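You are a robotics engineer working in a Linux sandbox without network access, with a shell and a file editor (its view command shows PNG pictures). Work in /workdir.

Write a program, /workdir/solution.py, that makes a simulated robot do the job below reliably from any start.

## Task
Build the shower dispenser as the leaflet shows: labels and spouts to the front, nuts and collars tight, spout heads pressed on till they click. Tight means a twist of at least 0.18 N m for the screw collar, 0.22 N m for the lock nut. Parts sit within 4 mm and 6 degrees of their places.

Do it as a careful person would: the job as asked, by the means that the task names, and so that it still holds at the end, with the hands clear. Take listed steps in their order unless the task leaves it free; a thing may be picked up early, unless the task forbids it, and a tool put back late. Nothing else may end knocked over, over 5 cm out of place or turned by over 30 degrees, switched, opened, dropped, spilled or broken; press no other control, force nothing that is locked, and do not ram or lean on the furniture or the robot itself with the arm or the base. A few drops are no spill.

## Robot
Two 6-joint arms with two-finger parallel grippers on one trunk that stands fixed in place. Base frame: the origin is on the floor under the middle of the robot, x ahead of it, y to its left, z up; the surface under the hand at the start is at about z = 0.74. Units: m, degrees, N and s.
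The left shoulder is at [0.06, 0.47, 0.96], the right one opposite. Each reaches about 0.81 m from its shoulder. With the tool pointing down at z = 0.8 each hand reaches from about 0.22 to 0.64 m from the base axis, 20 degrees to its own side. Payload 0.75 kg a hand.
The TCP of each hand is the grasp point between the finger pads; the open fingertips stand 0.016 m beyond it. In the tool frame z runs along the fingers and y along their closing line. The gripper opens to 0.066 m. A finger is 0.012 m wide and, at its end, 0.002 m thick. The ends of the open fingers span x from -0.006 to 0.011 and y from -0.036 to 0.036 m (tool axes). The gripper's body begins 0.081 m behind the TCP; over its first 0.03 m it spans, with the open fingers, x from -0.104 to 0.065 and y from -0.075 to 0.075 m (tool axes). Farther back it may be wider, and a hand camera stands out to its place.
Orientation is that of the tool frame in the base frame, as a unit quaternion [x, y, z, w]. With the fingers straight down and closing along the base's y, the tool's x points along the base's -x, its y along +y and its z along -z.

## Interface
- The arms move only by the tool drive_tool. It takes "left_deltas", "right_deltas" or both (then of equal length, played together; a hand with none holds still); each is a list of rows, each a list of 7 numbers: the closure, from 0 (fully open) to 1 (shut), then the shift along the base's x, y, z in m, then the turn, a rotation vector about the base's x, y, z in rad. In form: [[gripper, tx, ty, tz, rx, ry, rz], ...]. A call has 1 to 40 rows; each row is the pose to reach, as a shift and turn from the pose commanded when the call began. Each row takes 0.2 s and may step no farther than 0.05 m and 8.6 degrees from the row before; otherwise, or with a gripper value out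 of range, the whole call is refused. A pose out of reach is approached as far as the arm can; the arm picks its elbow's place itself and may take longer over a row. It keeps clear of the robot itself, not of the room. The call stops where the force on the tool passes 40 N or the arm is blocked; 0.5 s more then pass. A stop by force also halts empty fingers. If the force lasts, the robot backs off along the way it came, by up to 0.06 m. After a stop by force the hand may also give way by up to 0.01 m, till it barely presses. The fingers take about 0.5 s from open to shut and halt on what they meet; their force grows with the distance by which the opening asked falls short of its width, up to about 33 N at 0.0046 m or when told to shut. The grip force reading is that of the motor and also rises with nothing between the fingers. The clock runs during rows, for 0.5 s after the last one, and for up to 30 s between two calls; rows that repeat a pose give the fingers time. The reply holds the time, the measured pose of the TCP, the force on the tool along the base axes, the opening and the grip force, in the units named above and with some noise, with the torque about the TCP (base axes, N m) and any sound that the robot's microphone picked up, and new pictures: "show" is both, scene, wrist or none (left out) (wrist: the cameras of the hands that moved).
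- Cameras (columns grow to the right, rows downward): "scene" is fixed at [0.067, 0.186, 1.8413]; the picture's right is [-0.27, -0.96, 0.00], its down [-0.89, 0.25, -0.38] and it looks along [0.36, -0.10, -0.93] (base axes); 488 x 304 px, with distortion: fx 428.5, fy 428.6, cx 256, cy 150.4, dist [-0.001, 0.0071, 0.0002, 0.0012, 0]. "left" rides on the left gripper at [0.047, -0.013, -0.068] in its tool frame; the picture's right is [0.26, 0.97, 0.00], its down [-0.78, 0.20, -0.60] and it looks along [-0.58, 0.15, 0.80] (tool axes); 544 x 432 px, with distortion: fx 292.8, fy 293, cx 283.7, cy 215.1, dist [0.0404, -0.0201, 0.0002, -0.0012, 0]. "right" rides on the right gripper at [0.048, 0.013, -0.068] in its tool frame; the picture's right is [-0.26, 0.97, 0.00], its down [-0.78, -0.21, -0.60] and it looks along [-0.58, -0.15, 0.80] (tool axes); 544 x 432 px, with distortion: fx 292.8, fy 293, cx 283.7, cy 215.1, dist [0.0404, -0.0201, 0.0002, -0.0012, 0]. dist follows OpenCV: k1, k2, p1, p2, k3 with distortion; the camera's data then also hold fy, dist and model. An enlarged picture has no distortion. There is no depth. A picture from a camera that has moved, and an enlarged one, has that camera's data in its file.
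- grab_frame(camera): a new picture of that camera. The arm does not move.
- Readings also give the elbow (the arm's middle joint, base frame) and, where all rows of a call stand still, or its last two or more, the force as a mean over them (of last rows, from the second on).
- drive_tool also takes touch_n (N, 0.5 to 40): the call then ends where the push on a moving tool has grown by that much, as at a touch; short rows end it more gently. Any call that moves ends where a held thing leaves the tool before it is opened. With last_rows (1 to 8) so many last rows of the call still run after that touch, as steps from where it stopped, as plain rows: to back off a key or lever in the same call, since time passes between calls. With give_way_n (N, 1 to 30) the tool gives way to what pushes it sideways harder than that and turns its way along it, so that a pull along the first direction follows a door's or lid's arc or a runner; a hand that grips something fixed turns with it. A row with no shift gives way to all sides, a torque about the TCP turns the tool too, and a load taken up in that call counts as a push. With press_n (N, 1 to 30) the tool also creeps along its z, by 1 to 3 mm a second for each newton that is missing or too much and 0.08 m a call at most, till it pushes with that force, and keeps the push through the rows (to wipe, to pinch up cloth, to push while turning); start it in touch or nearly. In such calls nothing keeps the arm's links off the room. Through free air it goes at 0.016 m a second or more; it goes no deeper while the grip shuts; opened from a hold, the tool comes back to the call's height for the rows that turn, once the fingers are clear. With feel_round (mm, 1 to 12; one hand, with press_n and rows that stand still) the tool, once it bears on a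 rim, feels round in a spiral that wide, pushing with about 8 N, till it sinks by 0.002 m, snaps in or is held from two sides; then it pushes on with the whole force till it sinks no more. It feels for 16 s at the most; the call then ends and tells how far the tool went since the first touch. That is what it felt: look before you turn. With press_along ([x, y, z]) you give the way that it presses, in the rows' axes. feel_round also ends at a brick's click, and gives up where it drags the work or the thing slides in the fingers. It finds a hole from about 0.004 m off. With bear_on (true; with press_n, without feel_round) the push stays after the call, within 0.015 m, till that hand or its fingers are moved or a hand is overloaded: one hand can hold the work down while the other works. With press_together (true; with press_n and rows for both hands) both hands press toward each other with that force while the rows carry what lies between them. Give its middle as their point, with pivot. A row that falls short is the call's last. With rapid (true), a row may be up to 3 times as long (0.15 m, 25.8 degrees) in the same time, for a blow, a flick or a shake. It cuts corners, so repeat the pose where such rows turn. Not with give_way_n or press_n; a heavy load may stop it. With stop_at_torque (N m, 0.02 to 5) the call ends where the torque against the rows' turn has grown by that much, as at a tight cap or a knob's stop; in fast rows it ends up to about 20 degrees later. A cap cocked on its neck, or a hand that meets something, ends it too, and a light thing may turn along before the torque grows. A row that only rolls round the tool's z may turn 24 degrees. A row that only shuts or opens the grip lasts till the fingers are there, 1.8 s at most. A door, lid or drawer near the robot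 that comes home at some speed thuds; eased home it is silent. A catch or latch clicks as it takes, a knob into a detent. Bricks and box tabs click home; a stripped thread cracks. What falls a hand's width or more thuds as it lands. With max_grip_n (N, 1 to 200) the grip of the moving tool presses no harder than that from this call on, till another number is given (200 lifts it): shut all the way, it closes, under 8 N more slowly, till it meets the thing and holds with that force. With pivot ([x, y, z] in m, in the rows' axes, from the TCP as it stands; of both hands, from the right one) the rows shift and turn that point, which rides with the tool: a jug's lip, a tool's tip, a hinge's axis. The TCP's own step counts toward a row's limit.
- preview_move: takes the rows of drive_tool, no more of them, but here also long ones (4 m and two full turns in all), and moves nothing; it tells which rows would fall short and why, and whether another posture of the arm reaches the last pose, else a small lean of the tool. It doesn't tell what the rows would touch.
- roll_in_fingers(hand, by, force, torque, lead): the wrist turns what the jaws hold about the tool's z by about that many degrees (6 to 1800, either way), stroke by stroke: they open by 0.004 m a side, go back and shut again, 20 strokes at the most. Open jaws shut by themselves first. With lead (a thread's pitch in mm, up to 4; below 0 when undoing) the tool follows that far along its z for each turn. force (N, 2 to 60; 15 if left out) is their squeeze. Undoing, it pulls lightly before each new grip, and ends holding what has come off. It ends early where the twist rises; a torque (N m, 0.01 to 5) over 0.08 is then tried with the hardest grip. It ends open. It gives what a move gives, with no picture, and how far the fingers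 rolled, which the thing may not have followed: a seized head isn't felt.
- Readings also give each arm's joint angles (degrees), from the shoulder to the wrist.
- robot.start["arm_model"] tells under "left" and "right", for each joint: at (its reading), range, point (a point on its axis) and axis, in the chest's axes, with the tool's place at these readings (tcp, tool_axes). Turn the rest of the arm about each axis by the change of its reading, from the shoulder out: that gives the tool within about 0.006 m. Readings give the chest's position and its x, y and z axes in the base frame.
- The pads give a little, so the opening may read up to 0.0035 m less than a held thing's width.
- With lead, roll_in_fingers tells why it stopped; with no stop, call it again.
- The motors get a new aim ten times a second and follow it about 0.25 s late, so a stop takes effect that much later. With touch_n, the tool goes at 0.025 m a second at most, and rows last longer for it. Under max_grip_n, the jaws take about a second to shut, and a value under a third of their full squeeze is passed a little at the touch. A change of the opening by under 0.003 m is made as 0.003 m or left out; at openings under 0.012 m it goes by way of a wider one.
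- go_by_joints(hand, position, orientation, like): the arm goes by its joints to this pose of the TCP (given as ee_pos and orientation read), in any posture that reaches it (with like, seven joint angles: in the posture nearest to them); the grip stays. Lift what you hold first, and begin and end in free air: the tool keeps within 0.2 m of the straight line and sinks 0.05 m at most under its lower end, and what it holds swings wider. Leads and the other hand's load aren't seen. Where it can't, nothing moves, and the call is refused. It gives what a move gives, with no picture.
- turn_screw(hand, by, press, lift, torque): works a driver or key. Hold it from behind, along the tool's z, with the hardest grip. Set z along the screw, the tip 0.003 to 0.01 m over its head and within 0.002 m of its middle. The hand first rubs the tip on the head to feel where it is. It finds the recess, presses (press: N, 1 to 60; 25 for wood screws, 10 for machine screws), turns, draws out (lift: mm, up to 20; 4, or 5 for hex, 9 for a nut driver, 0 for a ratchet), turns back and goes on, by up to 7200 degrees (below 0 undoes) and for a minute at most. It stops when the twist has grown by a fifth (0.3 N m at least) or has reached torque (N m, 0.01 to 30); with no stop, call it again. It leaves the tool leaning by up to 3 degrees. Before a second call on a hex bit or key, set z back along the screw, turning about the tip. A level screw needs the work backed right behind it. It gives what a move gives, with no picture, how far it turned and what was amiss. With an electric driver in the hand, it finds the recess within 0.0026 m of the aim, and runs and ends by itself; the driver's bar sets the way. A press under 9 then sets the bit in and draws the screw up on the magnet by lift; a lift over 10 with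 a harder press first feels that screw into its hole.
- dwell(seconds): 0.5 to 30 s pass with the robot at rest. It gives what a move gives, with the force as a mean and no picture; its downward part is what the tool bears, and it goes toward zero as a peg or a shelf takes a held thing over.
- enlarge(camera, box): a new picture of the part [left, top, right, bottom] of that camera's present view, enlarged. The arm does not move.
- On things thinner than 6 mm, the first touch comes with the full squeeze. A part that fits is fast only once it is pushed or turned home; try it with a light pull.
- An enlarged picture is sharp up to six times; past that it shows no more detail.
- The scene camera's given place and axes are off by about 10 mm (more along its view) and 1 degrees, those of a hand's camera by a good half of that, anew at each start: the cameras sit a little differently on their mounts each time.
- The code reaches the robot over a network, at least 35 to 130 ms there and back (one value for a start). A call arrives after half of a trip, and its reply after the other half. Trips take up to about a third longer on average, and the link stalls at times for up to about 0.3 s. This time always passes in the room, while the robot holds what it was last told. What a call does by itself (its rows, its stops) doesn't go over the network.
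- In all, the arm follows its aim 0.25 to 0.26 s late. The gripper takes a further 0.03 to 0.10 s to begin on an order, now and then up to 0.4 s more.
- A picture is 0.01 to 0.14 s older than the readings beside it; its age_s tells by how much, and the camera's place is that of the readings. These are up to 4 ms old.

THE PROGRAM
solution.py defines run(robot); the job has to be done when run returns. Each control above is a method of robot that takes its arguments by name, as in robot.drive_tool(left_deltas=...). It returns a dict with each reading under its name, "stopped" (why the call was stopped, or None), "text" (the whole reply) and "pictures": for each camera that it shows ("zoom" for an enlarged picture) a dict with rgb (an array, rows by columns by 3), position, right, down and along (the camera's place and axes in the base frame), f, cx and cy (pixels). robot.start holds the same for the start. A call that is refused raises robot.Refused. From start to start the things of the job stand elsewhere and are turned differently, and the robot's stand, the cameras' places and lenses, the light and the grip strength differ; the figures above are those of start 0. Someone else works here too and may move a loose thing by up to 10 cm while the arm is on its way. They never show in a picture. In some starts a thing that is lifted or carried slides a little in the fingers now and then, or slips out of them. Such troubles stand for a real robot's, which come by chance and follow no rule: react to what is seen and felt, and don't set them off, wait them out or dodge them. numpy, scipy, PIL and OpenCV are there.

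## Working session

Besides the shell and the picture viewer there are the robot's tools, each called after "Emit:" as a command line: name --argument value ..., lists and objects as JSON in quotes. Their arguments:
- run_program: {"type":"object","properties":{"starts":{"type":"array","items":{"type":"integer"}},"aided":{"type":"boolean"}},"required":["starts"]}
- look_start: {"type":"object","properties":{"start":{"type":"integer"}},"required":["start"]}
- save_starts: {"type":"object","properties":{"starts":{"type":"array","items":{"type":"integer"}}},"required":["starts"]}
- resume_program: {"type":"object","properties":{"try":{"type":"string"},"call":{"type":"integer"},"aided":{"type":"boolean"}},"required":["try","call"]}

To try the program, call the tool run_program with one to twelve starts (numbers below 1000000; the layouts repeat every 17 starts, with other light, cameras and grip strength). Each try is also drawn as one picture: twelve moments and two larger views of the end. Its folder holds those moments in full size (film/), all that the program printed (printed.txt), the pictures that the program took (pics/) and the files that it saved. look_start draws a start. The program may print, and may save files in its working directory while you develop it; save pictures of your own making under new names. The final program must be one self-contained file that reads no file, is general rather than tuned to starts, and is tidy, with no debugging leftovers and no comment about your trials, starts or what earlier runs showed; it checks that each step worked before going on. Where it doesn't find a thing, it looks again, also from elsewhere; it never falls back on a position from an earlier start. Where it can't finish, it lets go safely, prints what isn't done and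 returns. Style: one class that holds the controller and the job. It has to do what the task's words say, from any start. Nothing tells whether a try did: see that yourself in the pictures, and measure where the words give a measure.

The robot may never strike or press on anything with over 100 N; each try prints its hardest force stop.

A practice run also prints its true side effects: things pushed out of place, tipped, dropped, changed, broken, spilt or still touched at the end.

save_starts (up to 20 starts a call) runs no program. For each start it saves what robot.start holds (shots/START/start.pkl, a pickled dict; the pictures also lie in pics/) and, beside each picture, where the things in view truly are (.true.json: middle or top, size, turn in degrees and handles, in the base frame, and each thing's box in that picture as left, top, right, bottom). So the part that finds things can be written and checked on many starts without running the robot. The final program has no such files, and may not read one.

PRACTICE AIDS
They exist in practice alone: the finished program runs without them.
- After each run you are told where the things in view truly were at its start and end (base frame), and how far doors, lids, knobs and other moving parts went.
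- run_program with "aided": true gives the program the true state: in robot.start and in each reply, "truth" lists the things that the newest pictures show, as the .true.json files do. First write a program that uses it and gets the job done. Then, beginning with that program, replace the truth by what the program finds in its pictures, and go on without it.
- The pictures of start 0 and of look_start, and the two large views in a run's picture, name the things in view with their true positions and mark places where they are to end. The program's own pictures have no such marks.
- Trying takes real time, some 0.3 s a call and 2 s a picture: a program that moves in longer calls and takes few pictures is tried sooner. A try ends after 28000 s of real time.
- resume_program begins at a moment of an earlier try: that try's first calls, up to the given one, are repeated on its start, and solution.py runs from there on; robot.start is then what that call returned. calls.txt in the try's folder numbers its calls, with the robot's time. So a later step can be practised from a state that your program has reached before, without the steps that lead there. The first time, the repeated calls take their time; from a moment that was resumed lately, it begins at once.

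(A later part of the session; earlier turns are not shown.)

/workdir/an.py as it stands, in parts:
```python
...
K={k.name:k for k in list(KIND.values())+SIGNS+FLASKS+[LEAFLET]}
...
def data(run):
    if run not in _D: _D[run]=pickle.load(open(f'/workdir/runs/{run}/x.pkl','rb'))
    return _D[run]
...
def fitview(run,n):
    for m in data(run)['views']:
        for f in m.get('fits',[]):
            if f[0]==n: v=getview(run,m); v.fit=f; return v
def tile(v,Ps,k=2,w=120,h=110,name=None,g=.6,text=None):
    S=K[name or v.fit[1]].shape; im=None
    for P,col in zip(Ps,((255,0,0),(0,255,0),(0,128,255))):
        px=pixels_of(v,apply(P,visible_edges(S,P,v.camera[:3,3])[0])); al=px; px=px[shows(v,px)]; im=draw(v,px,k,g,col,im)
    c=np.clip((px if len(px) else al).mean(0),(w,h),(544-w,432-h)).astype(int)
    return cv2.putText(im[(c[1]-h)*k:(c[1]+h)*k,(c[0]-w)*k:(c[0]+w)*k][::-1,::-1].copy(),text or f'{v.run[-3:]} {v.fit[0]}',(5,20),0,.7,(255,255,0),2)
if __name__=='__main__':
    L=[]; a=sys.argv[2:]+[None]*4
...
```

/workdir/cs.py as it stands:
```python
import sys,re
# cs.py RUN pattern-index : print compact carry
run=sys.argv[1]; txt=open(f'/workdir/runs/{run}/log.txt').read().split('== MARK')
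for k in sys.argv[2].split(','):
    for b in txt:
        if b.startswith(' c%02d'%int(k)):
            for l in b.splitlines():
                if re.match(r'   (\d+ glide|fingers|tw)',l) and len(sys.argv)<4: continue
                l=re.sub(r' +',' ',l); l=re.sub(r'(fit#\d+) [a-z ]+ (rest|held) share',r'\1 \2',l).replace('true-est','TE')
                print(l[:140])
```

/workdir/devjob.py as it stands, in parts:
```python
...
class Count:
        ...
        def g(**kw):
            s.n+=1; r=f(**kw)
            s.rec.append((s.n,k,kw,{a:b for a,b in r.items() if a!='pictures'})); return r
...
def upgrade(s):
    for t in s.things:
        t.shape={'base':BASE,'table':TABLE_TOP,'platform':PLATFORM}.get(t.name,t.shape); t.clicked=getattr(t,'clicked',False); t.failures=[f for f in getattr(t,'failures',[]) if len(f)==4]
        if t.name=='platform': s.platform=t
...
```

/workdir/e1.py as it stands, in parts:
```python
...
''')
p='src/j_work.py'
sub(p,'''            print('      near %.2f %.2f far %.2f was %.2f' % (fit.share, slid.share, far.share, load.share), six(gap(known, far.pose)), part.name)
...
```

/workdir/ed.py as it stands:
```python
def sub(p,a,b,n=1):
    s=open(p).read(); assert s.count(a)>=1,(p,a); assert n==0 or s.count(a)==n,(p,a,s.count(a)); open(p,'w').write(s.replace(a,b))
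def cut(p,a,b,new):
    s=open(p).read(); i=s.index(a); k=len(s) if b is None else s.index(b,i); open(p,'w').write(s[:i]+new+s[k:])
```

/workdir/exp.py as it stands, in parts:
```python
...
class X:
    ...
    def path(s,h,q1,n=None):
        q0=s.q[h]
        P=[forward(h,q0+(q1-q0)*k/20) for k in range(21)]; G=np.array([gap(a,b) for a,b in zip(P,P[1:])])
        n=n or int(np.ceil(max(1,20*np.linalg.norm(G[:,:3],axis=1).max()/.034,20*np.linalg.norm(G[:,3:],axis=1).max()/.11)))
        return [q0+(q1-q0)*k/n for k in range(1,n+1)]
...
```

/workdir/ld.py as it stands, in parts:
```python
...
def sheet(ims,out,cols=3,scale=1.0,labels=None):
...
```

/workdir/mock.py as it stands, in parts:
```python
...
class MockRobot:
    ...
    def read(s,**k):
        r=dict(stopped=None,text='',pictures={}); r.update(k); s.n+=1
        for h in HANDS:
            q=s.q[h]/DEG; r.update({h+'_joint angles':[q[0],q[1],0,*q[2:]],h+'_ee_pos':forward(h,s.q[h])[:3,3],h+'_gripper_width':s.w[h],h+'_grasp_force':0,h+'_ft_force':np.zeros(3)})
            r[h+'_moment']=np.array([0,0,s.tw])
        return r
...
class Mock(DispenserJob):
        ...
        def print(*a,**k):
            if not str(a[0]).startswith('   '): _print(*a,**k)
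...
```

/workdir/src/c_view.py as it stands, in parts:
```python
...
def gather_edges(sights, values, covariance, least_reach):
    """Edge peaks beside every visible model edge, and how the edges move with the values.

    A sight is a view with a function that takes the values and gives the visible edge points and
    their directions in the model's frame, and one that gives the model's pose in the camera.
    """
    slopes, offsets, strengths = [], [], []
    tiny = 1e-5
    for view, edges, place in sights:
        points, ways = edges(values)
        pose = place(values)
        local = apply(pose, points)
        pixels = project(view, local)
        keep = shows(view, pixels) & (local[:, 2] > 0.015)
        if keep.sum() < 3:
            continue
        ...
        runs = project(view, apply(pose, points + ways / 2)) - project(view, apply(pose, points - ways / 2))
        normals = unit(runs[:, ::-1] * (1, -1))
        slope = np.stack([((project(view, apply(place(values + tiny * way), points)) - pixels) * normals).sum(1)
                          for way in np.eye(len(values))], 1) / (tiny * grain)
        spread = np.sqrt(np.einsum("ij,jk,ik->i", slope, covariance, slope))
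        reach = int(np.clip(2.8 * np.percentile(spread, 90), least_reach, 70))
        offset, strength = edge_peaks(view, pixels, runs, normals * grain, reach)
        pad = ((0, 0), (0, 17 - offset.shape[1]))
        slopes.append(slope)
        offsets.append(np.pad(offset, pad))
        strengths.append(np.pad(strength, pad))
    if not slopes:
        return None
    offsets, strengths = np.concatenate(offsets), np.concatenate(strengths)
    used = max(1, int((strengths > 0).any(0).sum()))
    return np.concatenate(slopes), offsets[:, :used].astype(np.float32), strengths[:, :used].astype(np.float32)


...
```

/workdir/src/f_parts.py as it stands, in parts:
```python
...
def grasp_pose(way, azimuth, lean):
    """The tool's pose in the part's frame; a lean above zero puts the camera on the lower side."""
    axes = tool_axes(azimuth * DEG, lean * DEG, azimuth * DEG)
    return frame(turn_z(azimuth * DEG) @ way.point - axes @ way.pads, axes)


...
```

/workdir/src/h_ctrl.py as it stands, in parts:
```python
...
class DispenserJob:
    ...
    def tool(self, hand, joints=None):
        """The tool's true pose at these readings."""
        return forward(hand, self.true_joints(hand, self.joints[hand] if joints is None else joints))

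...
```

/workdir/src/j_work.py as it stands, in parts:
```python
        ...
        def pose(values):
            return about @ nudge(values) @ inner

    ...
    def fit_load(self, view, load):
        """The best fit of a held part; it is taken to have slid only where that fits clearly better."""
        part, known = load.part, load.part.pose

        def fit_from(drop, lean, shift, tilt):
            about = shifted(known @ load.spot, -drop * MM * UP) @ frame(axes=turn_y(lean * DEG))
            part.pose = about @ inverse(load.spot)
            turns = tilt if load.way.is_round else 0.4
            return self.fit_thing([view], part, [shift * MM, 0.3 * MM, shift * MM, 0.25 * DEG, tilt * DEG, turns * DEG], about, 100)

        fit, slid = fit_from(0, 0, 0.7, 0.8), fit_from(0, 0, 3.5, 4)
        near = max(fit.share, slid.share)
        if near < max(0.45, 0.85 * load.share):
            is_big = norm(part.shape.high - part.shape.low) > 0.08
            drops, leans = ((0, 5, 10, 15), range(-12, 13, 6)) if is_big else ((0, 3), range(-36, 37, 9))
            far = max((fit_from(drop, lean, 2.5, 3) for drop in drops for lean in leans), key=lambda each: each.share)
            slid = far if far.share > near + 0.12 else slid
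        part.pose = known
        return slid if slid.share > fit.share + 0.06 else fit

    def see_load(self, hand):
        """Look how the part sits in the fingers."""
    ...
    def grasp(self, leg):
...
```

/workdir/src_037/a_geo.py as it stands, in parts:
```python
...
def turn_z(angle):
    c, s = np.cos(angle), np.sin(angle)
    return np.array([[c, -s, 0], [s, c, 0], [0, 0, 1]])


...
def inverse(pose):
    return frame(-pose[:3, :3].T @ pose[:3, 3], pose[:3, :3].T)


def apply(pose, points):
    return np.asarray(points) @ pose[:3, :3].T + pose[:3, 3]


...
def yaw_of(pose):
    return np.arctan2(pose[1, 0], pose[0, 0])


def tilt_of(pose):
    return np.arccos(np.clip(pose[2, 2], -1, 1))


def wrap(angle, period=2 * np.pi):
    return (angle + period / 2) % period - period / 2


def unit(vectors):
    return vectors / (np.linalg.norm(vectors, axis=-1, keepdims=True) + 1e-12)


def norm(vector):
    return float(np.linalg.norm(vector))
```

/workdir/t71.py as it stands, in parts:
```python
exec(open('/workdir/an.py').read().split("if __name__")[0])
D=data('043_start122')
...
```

```bash
cd /workdir && cp -r src src_043 && cat > hh.py <<'E'
# replay the held views of recorded carries through the present see_load
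import re
exec(open('/workdir/an.py').read().split("if __name__")[0])
def truth_at(D,call,name,c):
    T=D.setdefault('T',{n:r.get('truth') for n,k,kw,r in D['rec']}).get(call) or []
    T=[t for t in T if t['name']==name]
    t=min(T,key=lambda t:norm(t['centre']-c),default=None)
    return t if t and norm(t['centre']-c)<.03 else None
def cen(name,P): S=K[name].shape; return apply(P,(S.low+S.high)/2)
def carries(run):
    txt=open(f'/workdir/runs/{run}/log.txt').read().split('== MARK')[1:]
    for b in txt:
        m=re.match(r' (c\d+) (\d+).*\nCARRY (.*) ([lr]) g(\d+) lean(-?\d+) az([\d.]+)>',b)
        if m: yield SimpleNamespace(run=run,c=m[1],call=int(m[2]),name=m[3],hand={'l':'left','r':'right'}[m[4]],g=int(m[5]),lean=int(m[6]),az=float(m[7]),ids=[int(x) for x in re.findall(r'fit#(\d+) [a-z ]+ held',b)],rest=[int(x) for x in re.findall(r'fit#(\d+) [a-z ]+ rest',b)],txt=b)
class Replay(DispenserJob):
    def look(s,hand,box=None): return s.view
    def holds(s,h): return True
    def fit_thing(s,*a,**k):
        f=super().fit_thing(*a,**k); s.all.append(f); return f
def replay(C,most=12):
    if not C.ids: return
    j=Replay.__new__(Replay); j.__dict__.update(pickle.load(open(f'/workdir/runs/{C.run}/{C.c}_{C.call}.ck','rb'))); D=data(C.run)
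    for t in j.things:
        if t.sort is not None: t.sort=K[t.sort.name]; t.shape=t.sort.shape
    upgrade(j); load=None
    r=fitview(C.run,max(i for i in C.rest if i<C.ids[0])); t=truth_at(D,r.call,C.name,cen(C.name,r.fit[3])); C.off=t['centre']-cen(C.name,r.fit[3]) if t else np.zeros(3)*np.nan
    for n in C.ids[:most]:
        v=j.view=fitview(C.run,n); j.joints[C.hand]=v.joints; T=j.tool(C.hand)
        if load is None:
            part=min([t for t in j.things if t.name==C.name],key=lambda t:norm((t.pose-v.fit[2])[:2,3])); spot=inverse(v.fit[2])@v.fit[4]
            way=min([w for w in part.sort.grips if round(w.width*1e3)==C.g],key=lambda w:norm(turn_z(C.az*DEG)@w.point-spot[:3,3]))
            load=j.loads[C.hand]=SimpleNamespace(part=part,way=way,width=v.opening,share=.6,grasp=grasp_pose(way,C.az,C.lean),hold=inverse(T)@v.fit[2],spot=spot); load.first=load.hold
        part.pose=T@load.hold; j.all=[]; j.see_load(C.hand); c=cen(C.name,part.pose); t=truth_at(D,v.call,C.name,c)
        yield SimpleNamespace(n=n,v=v,pose=part.pose,load=load,all=j.all,slide=six(gap(spot,load.grasp@load.hold@spot)),te=(t['centre']-c-C.off)*1e3 if t else None,tilt=tilt_of(part.pose)/DEG,ttilt=t.get('tilt',0) if t else None,
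            yaw=t and wrap(t['yaw']+90-yaw_of(part.pose)/DEG,part.sort.period)*(part.sort.period>90),old=(t['centre']-cen(C.name,v.fit[3])-C.off)*1e3 if t else None)
def show(C,r): return f"{C.run[9:]} {C.c} {C.name.split()[-1]} {C.hand[0]} g{C.g} l{C.lean} a{C.az:.0f} #{r.n} sh {[round(f.share,2) for f in r.all[:2]]} {r.load.share:.2f} n{r.all[0].count} sl {r.slide[[0,2,4,5]].round(1)} tilt {r.tilt:.0f}/{r.ttilt}"+(f" te {r.te.round(1)} y{r.yaw:.0f}" if r.te is not None else '')
def job(a):
    run,kinds,most=a; out=[]
    for C in carries(run):
        if C.name.split()[-1] in kinds:
            for r in replay(C,most): out.append((C.name.split()[-1],r.te,r.old,r.tilt,r.ttilt,r.yaw,show(C,r)))
    return out
if __name__=='__main__':
    from multiprocessing import Pool
    runs=[d.split('/')[-1] for d in sorted(_g.glob('/workdir/runs/'+sys.argv[1]))]; kinds=sys.argv[2].split(',')
    R=sum(Pool(8).map(job,[(r,kinds,int(sys.argv[3])) for r in runs],1),[])
    for k in kinds:
        X=[r for r in R if r[0]==k and r[1] is not None and np.isfinite(r[1]).all()]
        if X: print(k,len(X),'z rms new/old %.2f %.2f'%tuple(np.sqrt(np.mean([r[i][2]**2 for r in X])) for i in (1,2)),'tilt err %.2f yaw %.2f'%(np.sqrt(np.mean([(r[3]-r[4])**2 for r in X])),np.sqrt(np.mean([r[5]**2 for r in X]))))
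    lim=float(sys.argv[4]) if len(sys.argv)>4 else 3
    for r in R:
        if lim==0 or r[1] is not None and (abs(r[1][2])>lim or abs(r[3]-r[4])>lim or abs(r[5])>lim): print(r[-1])
E
python - <<'E'
from ed import *
sub('src/j_work.py','''        part, known = load.part, load.part.pose
''','''        part = load.part
        known = self.tool(view.hand) @ load.hold
''')
E
nproc; time OMP_NUM_THREADS=1 python hh.py '043_*' sign 8 | cut -c1-170 | head -70
```

```text
2
sign 106 z rms new/old 1.55 4.22 tilt err 0.92 yaw 0.55
122 c03 sign r g41 l-35 a180 #24 sh [0.59, 0.71] 0.71 n82 sl [-4.9  0.8 -3.6 -0.3] tilt 4/0 te [-4.6  0.5  0.1] y-1
122 c03 sign r g41 l-35 a180 #26 sh [0.81, 0.84] 0.81 n40 sl [-0.6  4.6  5.1 -0.2] tilt 0/4 te [-2.1  0.5 -2.5] y-1
130 c04 sign l g5 l-15 a270 #29 sh [0.46, 0.62] 0.62 n102 sl [-2.8  5.2  2.3  0.1] tilt 2/1 te [ 0.9  4.8 -5.7] y-0
130 c04 sign l g5 l-15 a270 #30 sh [0.62, 0.63] 0.62 n111 sl [-1.8  5.3  1.7  0. ] tilt 0/3 te [ 1.4  3.3 -5.5] y-0
130 c04 sign l g5 l-15 a270 #31 sh [0.54, 0.56] 0.54 n111 sl [-2.5  5.   2.   0.1] tilt 0/3 te [ 1.   3.9 -5.1] y0
130 c04 sign l g5 l-15 a270 #33 sh [0.44, 0.64] 0.64 n90 sl [-2.5  4.6  2.1  0.1] tilt 0/2 te [ 0.7  4.  -4.6] y-0
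real	0m6.371s
user	0m11.429s
sys	0m0.413s
```

```bash
cd /workdir && cat > hv.py <<'E'
exec(open('/workdir/hh.py').read().split("if __name__=='__main__':\n    from multi")[0])
L=[]; a=sys.argv[2:]+[None]*4
for run,c,sel in eval(sys.argv[1]):
    run=run.replace('_','_start')
    for C in carries(run):
        if int(C.c[1:])==c:
            for i,r in enumerate(replay(C,max(sel)+1)):
                if i in sel: print(show(C,r)); L.append(tile(r.v,[r.pose],int(a[2] or 2),int(a[3] or 120),int(int(a[3] or 120)*.8)))
sheet(L,'v/a.png',int(a[0] or 4),float(a[1] or .8))
E
python hv.py "[('043_130',4,[0,1,2,3,4,5]),('043_122',3,[0,1,2])]" 3 .8 2 150; python cs.py 043_start130 4 | head -16
```

```text
130 c04 sign l g5 l-15 a270 #28 sh [0.7, 0.69] 0.70 n99 sl [-0.3  0.6  0.   0.4] tilt 1/1 te [1.  0.  0.4] y0
130 c04 sign l g5 l-15 a270 #29 sh [0.46, 0.62] 0.62 n102 sl [-2.8  5.2  2.3  0.1] tilt 2/1 te [ 0.9  4.8 -5.7] y-0
130 c04 sign l g5 l-15 a270 #30 sh [0.62, 0.63] 0.62 n111 sl [-1.8  5.3  1.7  0. ] tilt 0/3 te [ 1.4  3.3 -5.5] y-0
130 c04 sign l g5 l-15 a270 #31 sh [0.54, 0.56] 0.54 n111 sl [-2.5  5.   2.   0.1] tilt 0/3 te [ 1.   3.9 -5.1] y0
130 c04 sign l g5 l-15 a270 #32 sh [0.5, 0.57] 0.57 n111 sl [-0.3  0.4  0.7  0.1] tilt 1/2 te [ 1.4  1.9 -1.2] y-1
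130 c04 sign l g5 l-15 a270 #33 sh [0.44, 0.64] 0.64 n90 sl [-2.5  4.6  2.1  0.1] tilt 0/2 te [ 0.7  4.  -4.6] y-0
122 c03 sign r g41 l-35 a180 #24 sh [0.59, 0.71] 0.71 n82 sl [-4.9  0.8 -3.6 -0.3] tilt 4/0 te [-4.6  0.5  0.1] y-1
122 c03 sign r g41 l-35 a180 #25 sh [0.51, 0.82] 0.82 n86 sl [-0.7  4.6  5.1 -0.2] tilt 2/2 te [-2.   0.7 -2.7] y-1
122 c03 sign r g41 l-35 a180 #26 sh [0.81, 0.84] 0.81 n40 sl [-0.6  4.6  5.1 -0.2] tilt 0/4 te [-2.1  0.5 -2.5] y-1
 c04 224 real 623 cpu 66 sim 390
CARRY body wash sign l g5 lean-15 az270>90 c1.7 span to [-42. -72. 22.]
 fit#26 rest 0.54 n94 [ 0.61 1.44 -0.21 -0.01 0. 1.21] TE [-7.9 -4.1 0.4] yaw 0 tilt 0
 fit#27 rest 0.58 n95 [ 0.17 -0.49 -0.45 0. -0.02 -0.67] TE [-8. -3.6 0.9] yaw 0 tilt 0
 fit#28 held 0.45 [-0.4 -0.03 -0.12 0.04 0.52 -0.11] tilt 0.7 TE [-9.9 -3.8 1. ] yaw 0 tilt 1
 fit#29 held 0.39 [ 0.46 0.43 6.42 0.12 1.27 -0.17] tilt 1.4 TE [-4.1 -1.8 -6.9] yaw 0 tilt 1
 TAP 1 stuck 21.0 at [ 2.93 -2.76 1.08 -1.57 -179.85] TE [-3.5 -1.7 -7. ] yaw 0 tilt 2
 fit#30 held 0.41 [ 0.08 0.16 0.21 -0.04 0.15 -0.05] tilt 0.4 TE [-3.3 -2.1 -7. ] yaw 0 tilt 3
 TAP 2 stuck 21.4 at [ 2.37 -2.38 0.65 -1.29 -179.47] TE [-4. -2. -7.4] yaw 0 tilt 2
 fit#31 held 0.42 [-0.25 0.03 0.2 -0.08 -0.59 -0. ] tilt 0.9 TE [-3.5 -2.1 -7. ] yaw 0 tilt 3
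 TAP 3 stuck 21.6 at [ 1.9 -1.55 0.78 -0.93 -179.81] TE [-3.6 -1.8 -7.6] yaw 0 tilt 1
 fit#32 held 0.50 [-0.1 0.04 0.18 -0.13 -0.39 0.11] tilt 0.5 TE [-3.3 -1.6 -7.9] yaw 0 tilt 2
 TAP 4 stuck 21.7 at [ -0.4 -2.78 0.08 0.47 179.77] TE [-3.4 -1.5 -7.7] yaw 0 tilt 1
 fit#33 held 0.43 [ 0.18 -0.02 0.08 -0.09 0.36 0.11] tilt 0.7 TE [-4.1 -2.1 -7.3] yaw 0 tilt 2
 TAP 5 stuck 21.6 at [ 2.93 -2.51 -0.49 0.85 179.82] TE [-3.6 -1.8 -7.6] yaw 0 tilt 1
 fit#34 held 0.52 [-3.46 -0.14 1.97 -0.12 1.96 0.12] tilt 1.2 TE [-3.6 2. -9.4] yaw 0 tilt 3
```

View /workdir/v/a.png

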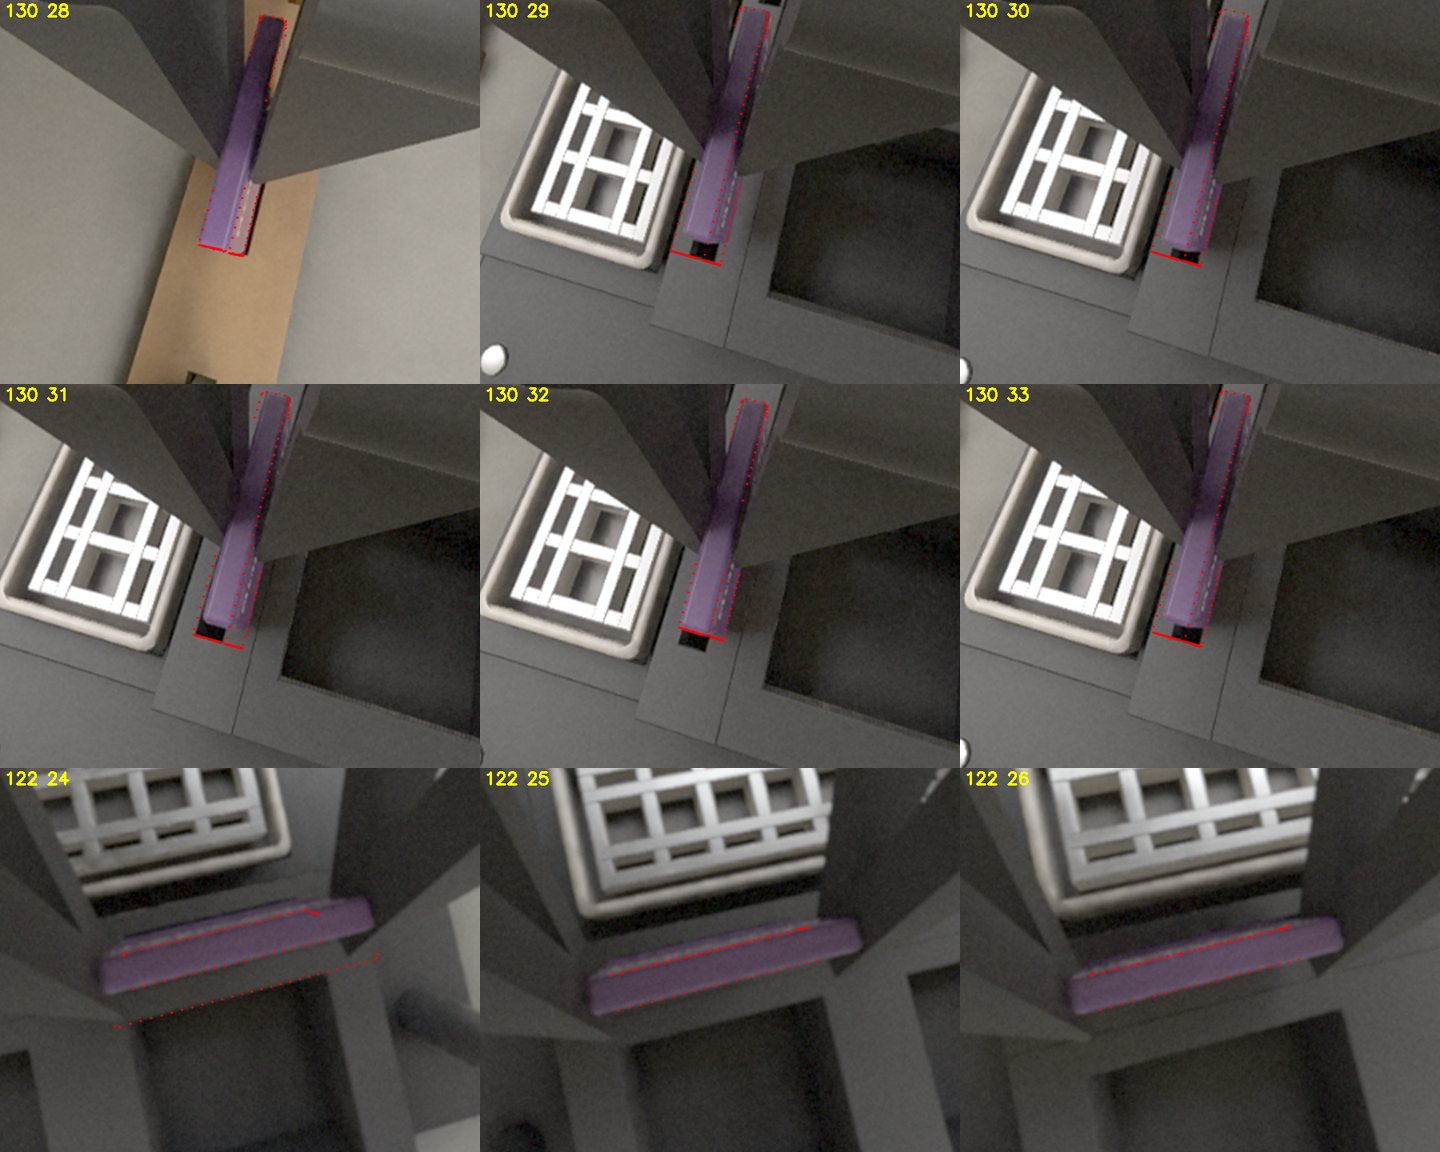

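```bash
cd /workdir && grep -H "CARRY spout" -B1 runs/043_start1{17,21,30}/log.txt | sed -e 's/  */ /g' | cut -c1-110 | grep -v "^--" | paste - - | sed -e 's/runs.043_start//g; s/.log.txt//g; s/real.*CARRY//'; python hh.py '043_*' head 4 2.5 | cut -c1-170 | head -40
```

```text
117-== MARK c23 927  spout head r g27 lean-40 az216>216 c5.3 span to [ 0. 72. 160.3]
117-== MARK c24 957  spout head r g27 lean50 az24>24 c6.8 span to [ 0. 72. 160.3]
117-== MARK c25 1052  spout head r g27 lean-40 az216>216 c9.2 span to [ 0. 72. 160.3]
117-== MARK c26 1075  spout head r g27 lean50 az24>24 c10.5 span to [ 0. 72. 160.3]
117-== MARK c27 1234  spout head l g27 lean10 az336>336 c3.9 span to [ 0. 72. 160.3]
117-== MARK c28 1250  spout head r g27 lean-40 az216>216 c3.6 span to [ 0. 0. 160.3]
117-== MARK c29 1277  spout head r g27 lean20 az0>0 c1.7 span to [ -0. -72. 160.3]
121-== MARK c20 953  spout head r g27 lean-40 az216>216 c3.5 span to [ 0. 72. 160.3]
121-== MARK c21 979  spout head r g27 lean40 az36>36 c4.7 span to [ 0. 72. 160.3]
121-== MARK c22 1001  spout head r g27 lean30 az12>12 c2.2 span to [ 0. 0. 160.3]
121-== MARK c23 1032  spout head r g27 lean-12 az180>180 c1.1 span to [ 0. -72. 160.3]
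130-== MARK c24 1212  spout head r g27 lean40 az36>36 c4.1 span to [ 0. 72. 160.3]
130-== MARK c25 1236  spout head r g27 lean40 az36>36 c7.0 span to [ 0. 72. 160.3]
130-== MARK c26 1257  spout head r g27 lean40 az36>36 c10.0 span to [ 0. 72. 160.3]
130-== MARK c27 1281  spout head r g27 lean0 az204>204 c12.7 span to [-151.22 -131.55 0. ]
130-== MARK c28 1303  spout head l g27 lean20 az336>336 c4.4 span to [ 0. 72. 160.3]
130-== MARK c29 1328  spout head r g27 lean30 az12>12 c2.0 span to [ 0. 0. 160.3]
130-== MARK c30 1367  spout head r g27 lean10 az156>156 c6.4 span to [-138.31 -192.21 0. ]
130-== MARK c31 1389  spout head r g27 lean-12 az204>204 c1.0 span to [ 0. -72. 160.3]
head 64 z rms new/old 1.06 1.48 tilt err 1.36 yaw 1.61
117 c28 head r g27 l-40 a216 #178 sh [0.36, 0.55] 0.55 n52 sl [1.5 1.5 0.8 1.6] tilt 1/3 te [ 1.4 -2.5 -1.3] y11
117 c28 head r g27 l-40 a216 #180 sh [0.72, 0.72] 0.72 n63 sl [ 2.7  2.6  5.2 11.4] tilt 0/3 te [-1.7 -0.2 -1.1] y0
124 c24 head r g27 l20 a36 #207 sh [0.71, 0.71] 0.71 n99 sl [-0.7 -0.5 -0.5  1.7] tilt 1/2 te [ 1.1  1.3 -2.7] y-1
130 c24 head r g27 l40 a36 #167 sh [0.54, 0.53] 0.54 n102 sl [-0.5  0.7 -6.1  4.9] tilt 1/5 te [-0.4  1.1 -1.3] y-1
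130 c25 head r g27 l40 a36 #170 sh [0.31, 0.37] 0.52 n106 sl [-0.7  1.4 -9.5  6.9] tilt 9/6 te [0.6 1.  0.1] y2
130 c25 head r g27 l40 a36 #171 sh [0.52, 0.53] 0.52 n102 sl [-0.8  1.5 -9.6  7.2] tilt 0/8 te [0.2 0.9 0.2] y2
130 c29 head r g27 l30 a12 #190 sh [0.57, 0.57] 0.57 n115 sl [-0.7  0.3 -0.4  0. ] tilt 0/0 te [-0.4  1.2 -2.7] y0
```

```bash
cd /workdir && cat > t72.py <<'E'
exec(open('/workdir/hh.py').read().split("if __name__=='__main__':\n    from multi")[0])
rows=[]
for d in sorted(_g.glob('runs/037_*')+_g.glob('runs/04[0-3]_*')+_g.glob('runs/03[2-6]_*')):
    run=d.split('/')[-1]
    if not os.path.exists(d+'/log.txt'): continue
    for C in carries(run):
        if 'head' in C.name and 'to [' in C.txt and '160.3' in C.txt:
            H=re.findall(r'held share (\S+) \[([^\]]*)\]',C.txt)[:2]
            if not H: continue
            s=sum(np.array(h[1].split(),float) for h in H); taps=re.findall(r'taps (\d+)',C.txt)
            rows.append((int(wrap(C.az,180)),C.az>90 and C.az<270,C.lean,C.hand[0],f"{s[4]:.0f},{s[5]:.0f}:t{taps[0] if taps else '-'}"+('!' if 'Starting' in C.txt else '')))
from collections import defaultdict
G=defaultdict(list)
for o,back,lean,h,s in rows: G[abs(o),back,lean].append(s)
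for k in sorted(G): print(k,' '.join(G[k]))
E
python t72.py
```

```text
(0, False, 20) -1,0:t2
(0, True, -12) -0,-0:t1
(12, False, 0) 0,0:t1
(12, False, 30) -2,0:t2 -1,-0:t1 -1,-0:t3
(12, False, 40) -1,-2:t10
(12, False, 50) -0,1:t10
(12, True, -40) -4,-0:t1!
(12, True, -25) -1,-0:t1 0,0:t1 -0,-0:t1
(12, True, 0) -0,-0:t1
(24, False, 10) -1,0:t- 0,1:t1
(24, False, 20) -1,3:t1
(24, False, 30) 0,-1:t1
(24, False, 50) -1,0:t1! -2,0:t25
(24, True, -40) -0,-0:t1 -0,0:t1
(24, True, -25) -0,1:t1
(24, True, -12) 1,-0:t3 0,0:t3
(24, True, 10) -0,1:t1
(36, False, -25) 6,3:t1
(36, False, 20) -1,1:t1
(36, False, 40) -4,5:t1 -5,7:t1! -9,7:t1! -9,5:t1!
(36, True, -40) 3,10:t1! 5,11:t1! 5,11:t1 5,13:t1!
(36, True, -25) 0,1:t1
(36, True, -12) -0,-0:t1
```

```bash
cd /workdir && for x in 123:"taps 26" 124:"taps 11" 124:"flask does not" 121:"out of the"; do r=${x%%:*}; awk -v p="${x#*:}" '/== MARK/{m=$3} $0~p{print m}' runs/043_start$r/log.txt | tr '\n' ' '; echo $r; done
```

```text
c19 123
c02 124
c09 c10 124
c15 c20 121
```

```bash
cd /workdir && python cs.py 043_start123 19 | head -34 | cut -c1-120; python cs.py 043_start124 9 | head -24| cut -c1-120;  python cs.py 043_start124 2 | head -16| cut -c1-120; python cs.py 043_start121 15 | head -16| cut -c1-120
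```

```text
 c19 822 real 2322 cpu 165 sim 1834
CARRY screw collar r g34 lean40 az345>105.0 c6.5 span 105.0 to [ 0. -72. 124.]
 fit#102 rest 0.46 n158 [-0.69 0.4 -0.21 0.03 0.03 0. ] TE [1.5 0.9 0.3] yaw -1 tilt 0
 fit#103 rest 0.46 n157 [-0.2 -0.06 -0.02 0.02 0.04 0. ] TE [1.7 1. 0.3] yaw -1 tilt 0
 fit#104 held 0.45 [ 6.53 0.1 -1.58 -0.04 -1.03 -0.09] tilt 1.2 TE [-4.1 5. 2.9] yaw -1 tilt 1
 fit#105 held 0.50 [ 0.01 -0.03 -0.25 -0.09 -0.12 -0. ] tilt 0.1 TE [ 0.9 -4.2 1.6] yaw -1 tilt 2
 TAP 1 stuck 7.6 at [ 0.91 4.22 1. -1.37 119.61] TE [ 0.4 -5.1 2. ] yaw -2 tilt 0
 fit#106 held 0.44 [ 0.14 -0.04 -0.1 -0.06 0.09 -0. ] tilt 1.1 TE [ 0.7 -4.9 1.4] yaw -1 tilt 1
 TAP 2 stuck 7.6 at [ 0.3 2.79 1.19 -1.16 120.01] TE [ 0.9 -4.6 2. ] yaw -1 tilt 1
 fit#107 held 0.40 [ 0.07 0.04 0.08 -0.05 -0.29 -0. ] tilt 0.2 TE [ 1.5 -5.2 1.2] yaw -2 tilt 2
 TAP 3 stuck 7.9 at [ 1.67 3.92 0.51 -1.13 120.21] TE [ 0.6 -4.8 1.7] yaw -1 tilt 1
 fit#108 held 0.42 [ 0.14 0.06 -0.03 -0.01 -0.16 -0. ] tilt 0.1 TE [ 1.6 -4.9 2. ] yaw -1 tilt 2
 TAP 4 stuck 8.0 at [ 0.05 3.44 0.34 -1.36 120. ] TE [ 1.3 -5.3 1.7] yaw -1 tilt 1
 fit#109 held 0.42 [ 0.2 0.02 -0.06 -0.01 -0.09 -0. ] tilt 0.2 TE [ 1.5 -4.7 2. ] yaw -1 tilt 2
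 TAP 5 stuck 7.7 at [ 1.39 2.47 0.25 -1.29 119.77] TE [ 1. -5.4 2. ] yaw -1 tilt 1
 fit#110 held 0.47 [-0.06 -0.11 -0.06 -0.04 0.1 -0. ] tilt 0.8 TE [ 1. -5.2 1.5] yaw -1 tilt 2
 TAP 6 stuck 7.7 at [ -0.01 4.84 0.46 -1.21 119.68] TE [ 0.3 -5.7 2. ] yaw -2 tilt 1
 fit#111 held 0.43 [ 0.17 -0.02 0.06 -0.02 -0.38 -0. ] tilt 0.3 TE [ 1.4 -5.7 1.9] yaw -2 tilt 2
 TAP 7 stuck 7.6 at [ -0.76 1.84 0.03 -1.29 119.92] TE [ 1.1 -5.8 2. ] yaw -1 tilt 1
 fit#112 held 0.41 [ 0.1 0.02 -0.05 -0.01 -0.09 -0. ] tilt 0.2 TE [ 1.2 -5.2 1.8] yaw -1 tilt 2
 TAP 8 stuck 7.8 at [ 1.86 4.2 0.8 -1.23 119.88] TE [ 1.4 -5.1 1.9] yaw -1 tilt 1
 fit#113 held 0.44 [ 0.18 0.01 -0.1 -0. 0.02 -0. ] tilt 0.2 TE [ 1.3 -5.5 2. ] yaw -1 tilt 2
 TAP 9 stuck 7.5 at [ -0.91 5.52 0.63 -1.72 120.18] TE [ 1.2 -5.4 2.2] yaw -1 tilt 1
 fit#114 held 0.42 [-0.06 -0.12 0.11 -0.04 -0.23 -0. ] tilt 0.4 TE [ 1.1 -5. 1.6] yaw -2 tilt 2
 TAP 10 stuck 7.5 at [ 0.26 1.47 0.19 -1.04 120.14] TE [ 1.1 -5.4 2.1] yaw -1 tilt 1
 fit#115 held 0.43 [ 0.11 0.05 -0.09 -0. 0.03 -0. ] tilt 0.3 TE [ 1.1 -5.9 1.7] yaw -2 tilt 2
 TAP 11 stuck 7.7 at [ 2.63 6.43 0.4 -1.57 119.81] TE [ 0.7 -6.3 2. ] yaw -1 tilt 1
 fit#116 held 0.43 [ 0.13 -0.01 -0.05 -0.01 -0.08 -0. ] tilt 0.3 TE [ 1.4 -5.3 2.5] yaw -1 tilt 2
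 TAP 12 stuck 7.3 at [ -2.33 4.07 0.7 -1.79 119.66] TE [ 0.6 -5.9 2.4] yaw -2 tilt 1
 fit#117 held 0.42 [-0.16 -0.03 0.11 -0.04 -0.26 -0. ] tilt 0.3 TE [ 1.4 -5.7 2. ] yaw -2 tilt 2
 TAP 13 stuck 7.5 at [ 0.74 4.06 0.84 -1.46 119.86] TE [ 0.5 -5.9 2.1] yaw -1 tilt 1
 fit#118 held 0.43 [ 0.15 0.02 -0.09 -0. -0.07 -0. ] tilt 0.8 TE [ 0.6 -5.3 2. ] yaw -1 tilt 2
 TAP 14 stuck 7.3 at [ 0.36 4.22 0.69 -1.44 119.84] TE [ 0.9 -6.1 2.3] yaw -1 tilt 1
 fit#119 held 0.41 [ 0.11 0.05 0.01 -0. -0.25 -0. ] tilt 0.6 TE [ 1.2 -5. 3.9] yaw -1 tilt 2
 c09 397 real 1042 cpu 102 sim 694
CARRY shampoo flask l g48 lean-15 az90>90 c1.7 span to [ 0. 72. 6.]
 fit#61 rest 0.49 n111 [ 0.46 -0.9 -0.73 0.02 0.02 0.54] TE [-0.4 -1.6 0.6] yaw 0 tilt 0
 fit#62 rest 0.58 n104 [ 0.02 -0.01 -0.02 -0. 0.08 0.39] TE [-0.4 -1.6 0.6] yaw 0 tilt 0
 fit#63 held 0.42 [-0.7 0.22 -2.77 -0.09 3.29 0.17] tilt 3.4 TE [-2.6 -2.8 4. ] yaw 0 tilt 1
 fit#64 held 0.56 [-0.04 -0.03 0.01 -0.03 -0.25 -0.56] tilt 0.2 TE [0.6 1. 3.3] yaw 0 tilt 4
 TAP 1 stuck 23.9 at [ 0.01 -5.3 -0.87 -0.36 -0.32] TE [0.6 1.6 3.6] yaw 0 tilt 5
 fit#65 held 0.57 [-0.35 0.11 -1.95 -0.06 0.06 -0.24] tilt 0.7 TE [0.9 2. 6. ] yaw 0 tilt 6
 TAP 2 stuck 21.8 at [-0.32 -2.66 -0.39 -0.39 0.01] TE [0.9 2.5 5.8] yaw 0 tilt 6
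 fit#66 held 0.56 [-0.05 0.04 -3.54 0.01 0.24 0.13] tilt 0.0 TE [1. 2.2 9. ] yaw 0 tilt 7
 TAP 3 stuck 17.4 at [-0.75 -4.79 -0.46 -0.13 -0.14] TE [ 1.1 2.6 10.1] yaw 0 tilt 8
 fit#67 held 0.35 [-0.12 0.02 -0.69 0.03 -0.35 -0.02] tilt 0.5 TE [ 1.6 3. 10.1] yaw 0 tilt 8
 TAP 4 stuck 16.3 at [-0.68 -3.67 -0.63 0.07 -0.01] TE [ 0.8 4.3 10.2] yaw 0 tilt 9
 fit#68 held 0.31 [-0.26 0.21 0.73 -0.03 0.4 0.03] tilt 0.6 TE [ 2. 4.2 10.3] yaw 0 tilt 10
 TAP 5 stuck 17.0 at [-1.04 -2.02 -0.23 -0.24 -0.49] TE [ 1.5 4.1 10.4] yaw 0 tilt 10
 fit#69 held 0.56 [-0.06 0.1 0.55 0.04 0.09 0.19] tilt 0.2 TE [2. 3.6 9.2] yaw 0 tilt 11
 TAP 6 stuck 16.7 at [-1.05 -5.4 -0.45 0.14 -0.37] TE [1. 4.2 9.8] yaw 0 tilt 11
 fit#70 held 0.52 [-0.15 0.07 0.19 -0.01 0.04 0.02] tilt 0.2 TE [1.4 4.7 9.1] yaw 0 tilt 12
 TAP 7 stuck 17.0 at [-0.74 -2.84 -0.65 -0.43 -0.1 ] TE [1.4 5.4 9.5] yaw 0 tilt 14
 fit#71 held 0.53 [-0.29 -0.05 -5.64 0.01 0.26 0.2 ] tilt 0.2 TE [ 1.4 6.3 15.5] yaw 0 tilt 15
 TAP 8 stuck 10.4 at [-0.91 -5.93 -0.8 -0.35 0.09] TE [ 1.5 6.3 16.2] yaw 0 tilt 15
 fit#72 held 0.46 [-0.03 -0.09 0.45 0.05 -0.09 -0.03] tilt 0.2 TE [ 1.3 5.8 14.6] yaw 0 tilt 16
 TAP 9 stuck 11.7 at [-0.91 -2.8 -0.45 0.19 0.32] TE [ 0.9 6.6 14.8] yaw 0 tilt 15
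 fit#73 held 0.50 [-0. -0.06 0.5 -0.01 0.02 -0.01] tilt 0.5 TE [ 1.6 6. 15. ] yaw 0 tilt 15
 c02 170 real 572 cpu 64 sim 326
CARRY body wash sign l g5 lean-40 az90>90 c3.9 span to [-42. -72. 22.]
 fit#15 rest 0.64 n107 [-0.19 -0.27 -0.21 0.01 0.01 0.01] TE [-0.7 -0.3 0.6] yaw 0 tilt 0
 fit#16 rest 0.47 n107 [-0.15 0.5 -0.06 -0.01 0.01 0.5 ] TE [-0.5 -0.8 0.6] yaw -1 tilt 0
 fit#17 held 0.59 [-2.37 -0.06 -3.84 -0.06 0.66 0.12] tilt 0.8 TE [0.6 1. 4.4] yaw 0 tilt 0
 fit#18 held 0.55 [ 0.18 -0.03 -0.13 -0.02 0.01 0. ] tilt 0.5 TE [-0.1 1.3 3. ] yaw 0 tilt 1
 TAP 1 stuck 10.3 at [ 1.87 -3.53 -0.76 -0.48 -0.15] TE [-0.2 1.8 3.7] yaw 0 tilt 0
 fit#19 held 0.59 [-0.03 -0.02 -0.07 -0.04 0.04 0.02] tilt 0.4 TE [0.5 1.6 3.8] yaw 0 tilt 1
 TAP 2 stuck 10.3 at [ 1.66 -3.71 -1.01 -0.62 0.28] TE [0. 1.9 3.7] yaw 0 tilt 0
 fit#20 held 0.58 [ 0.1 -0.01 0.05 -0.05 0.1 -0. ] tilt 0.1 TE [-0.4 1.6 3.2] yaw 0 tilt 1
 TAP 3 stuck 10.5 at [ 3.05 -5.68 -1.08 -0.52 0.39] TE [-0.4 1.8 3.5] yaw 0 tilt 0
 fit#21 held 0.54 [-0.14 0.04 -0.16 -0.01 -0.02 -0. ] tilt 0.5 TE [0.2 2.1 4. ] yaw 0 tilt 1
 TAP 4 stuck 10.5 at [ 3.65 -2.6 -0.96 -0.57 0.13] TE [0. 1.8 3.6] yaw 0 tilt 0
 fit#22 held 0.56 [ 0.09 -0.02 0.01 -0. 0.02 -0.03] tilt 0.1 TE [-0.4 1.5 4.2] yaw 0 tilt 1
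 TAP 5 stuck 10.2 at [ 0.99 -3.44 -1.06 -0.74 -0.25] TE [-0.3 1.6 3.8] yaw 0 tilt 1
 fit#23 held 0.53 [-0.1 0. -0.12 -0.01 -0.03 -0.01] tilt 1.1 TE [-0.2 1.7 3.7] yaw 0 tilt 1
 c15 670 real 1786 cpu 130 sim 1458
CARRY screw collar r g34 lean-40 az240>180 c12.4 span 0.05 to [-171.6 153.18 0. ]
 fit#85 rest 0.53 n154 [ 0.72 0.84 0.51 0.01 0.04 -0. ] TE [-1.8 -7. -1.5] yaw 3 tilt 0
 fit#86 rest 0.56 n148 [ 0.11 -0.55 0.76 0.02 -0.01 0. ] TE [-2. -6.5 -2.2] yaw 3 tilt 0
 fit#87 held 0.77 [-0.31 0.3 0.54 -0.01 0.97 6.61] tilt 1.3 TE [-1.9 -6. -2. ] yaw -4 tilt 0
 fit#88 held 0.81 [-0.07 0.08 -0.05 0. -0.13 3.85] tilt 0.3 TE [ 3. -5.7 -0.5] yaw 7 tilt 1
 TAP 1 stuck 8.2 at [ -0.29 -8.63 0.41 -0.02 -60.21] TE [ 2.6 -5. -0.4] yaw 6 tilt 1
 fit#89 held 0.82 [-0.02 -0.03 -0.04 -0.02 0.5 0.62] tilt 1.0 TE [ 3.5 -5.7 -0.3] yaw 6 tilt 0
 TAP 2 stuck 21.3 at [ -0.25 -8.03 0.44 -0.35 -60.25] TE [ 3.2 -6. -0.5] yaw 6 tilt 1
 fit#90 held 0.74 [ 0.02 -0. -0. -0.02 -0.2 -0.22] tilt 0.2 TE [ 3.2 -5.6 -0.5] yaw 6 tilt 1
 TAP 3 stuck 30.6 at [ 0.34 -6.05 0.07 -0.73 -60.07] TE [ 3.3 -5.5 -0.7] yaw 6 tilt 1
 fit#91 held 0.81 [-0.04 -0. -0.07 -0.03 0.16 0.56] tilt 0.4 TE [ 3. -5.8 -0.4] yaw 6 tilt 1
 TAP 4 stuck 36.7 at [ 1.72 -2.55 -0.07 -0.44 -60. ] TE [ 2.8 -4.9 -0.9] yaw 6 tilt 1
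 fit#92 held 0.74 [ 0.01 0.03 0. -0. -0.07 0.28] tilt 0.1 TE [ 3. -4.9 -0.3] yaw 5 tilt 1
 TAP 5 stuck 31.0 at [ -0.31 1.73 0.19 0.02 -60.36] TE [ 3. -5.8 -0.2] yaw 5 tilt 1
 fit#93 held 0.83 [-0.01 -0.01 0.01 -0.02 0.07 3.16] tilt 0.6 TE [ 3.1 -5.4 -0.2] yaw 1 tilt 2
```

```bash
cd /workdir && python - <<'E'
from ed import *
sub('src/c_view.py','''    slopes, offsets, strengths = [], [], []
    tiny''','''    slopes, offsets, strengths, worths = [], [], [], []
    tiny''')
sub('src/c_view.py','''        slopes.append(slope)
        offsets.append(np.pad(offset, pad))
        strengths.append(np.pad(strength, pad))
''','''        slants = np.cross(unit(ways @ pose[:3, :3].T), unit(local[keep]))
        worths.append(np.linalg.norm(slants, axis=1, keepdims=True))
        slopes.append(slope)
        offsets.append(np.pad(offset, pad))
        strengths.append(np.pad(strength, pad))
''')
sub('src/c_view.py','''    offsets, strengths = np.concatenate(offsets), np.concatenate(strengths)
    used''','''    offsets, worths = np.concatenate(offsets), np.concatenate(worths)
    strengths = np.concatenate(strengths) * worths / worths.mean()
    used''')
E
python hv.py "[('043_123',19,[0,1,2]),('043_124',9,[0,1,2,3]),('043_124',2,[0,1]),('043_130',4,[0,1,2])]" 4 .6 2 170
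```

```text
123 c19 collar r g34 l40 a345 #104 sh [0.76, 0.76] 0.76 n119 sl [ 0.6  0.3 -0.1 -0. ] tilt 0/1 te [-0.3  0.1  0.8] y-0
123 c19 collar r g34 l40 a345 #105 sh [0.7, 0.7] 0.70 n121 sl [ 0.5  0.1 -0.2 -0. ] tilt 1/2 te [-1.1  1.8 -0.7] y-0
123 c19 collar r g34 l40 a345 #106 sh [0.71, 0.71] 0.71 n112 sl [ 0.4  0.1 -0.2 -0. ] tilt 1/1 te [-1.1  1.2 -0.9] y-0
124 c09 flask l g48 l-15 a90 #63 sh [0.55, 0.57] 0.55 n71 sl [-0.3  0.4  0.2 -0. ] tilt 1/1 te [-0.1 -0.7  0.4] y0
124 c09 flask l g48 l-15 a90 #64 sh [0.58, 0.64] 0.58 n72 sl [-0.1  0.2  0.5 -0.2] tilt 3/4 te [-0.8  1.5 -0. ] y-1
124 c09 flask l g48 l-15 a90 #65 sh [0.54, 0.65] 0.65 n72 sl [-0.1 -0.2 -2.  -0.1] tilt 4/6 te [-0.6  1.1  1. ] y-0
124 c09 flask l g48 l-15 a90 #66 sh [0.67, 0.67] 0.67 n74 sl [-0.2 -0.2 -2.6 -0.1] tilt 6/7 te [-0.6  1.   0.5] y-0
124 c02 sign l g5 l-40 a90 #17 sh [0.58, 0.6] 0.58 n54 sl [-0.3 -0.3 -0.1 -0. ] tilt 0/0 te [ 0.7 -0.4  0.1] y-0
124 c02 sign l g5 l-40 a90 #18 sh [0.59, 0.59] 0.59 n54 sl [-0.3 -0.4 -0.2 -0. ] tilt 1/1 te [-0.2  0.3 -1.3] y-0
130 c04 sign l g5 l-15 a270 #28 sh [0.8, 0.8] 0.80 n99 sl [-0.4  0.6 -0.   0.5] tilt 1/1 te [1.1 0.  0.4] y0
130 c04 sign l g5 l-15 a270 #29 sh [0.51, 0.64] 0.64 n101 sl [-2.9  5.3  2.2  0.1] tilt 2/1 te [ 0.9  4.8 -5.8] y-0
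130 c04 sign l g5 l-15 a270 #30 sh [0.59, 0.61] 0.59 n111 sl [-1.8  5.4  1.7  0.1] tilt 1/3 te [ 1.4  3.4 -5.7] y-0
```

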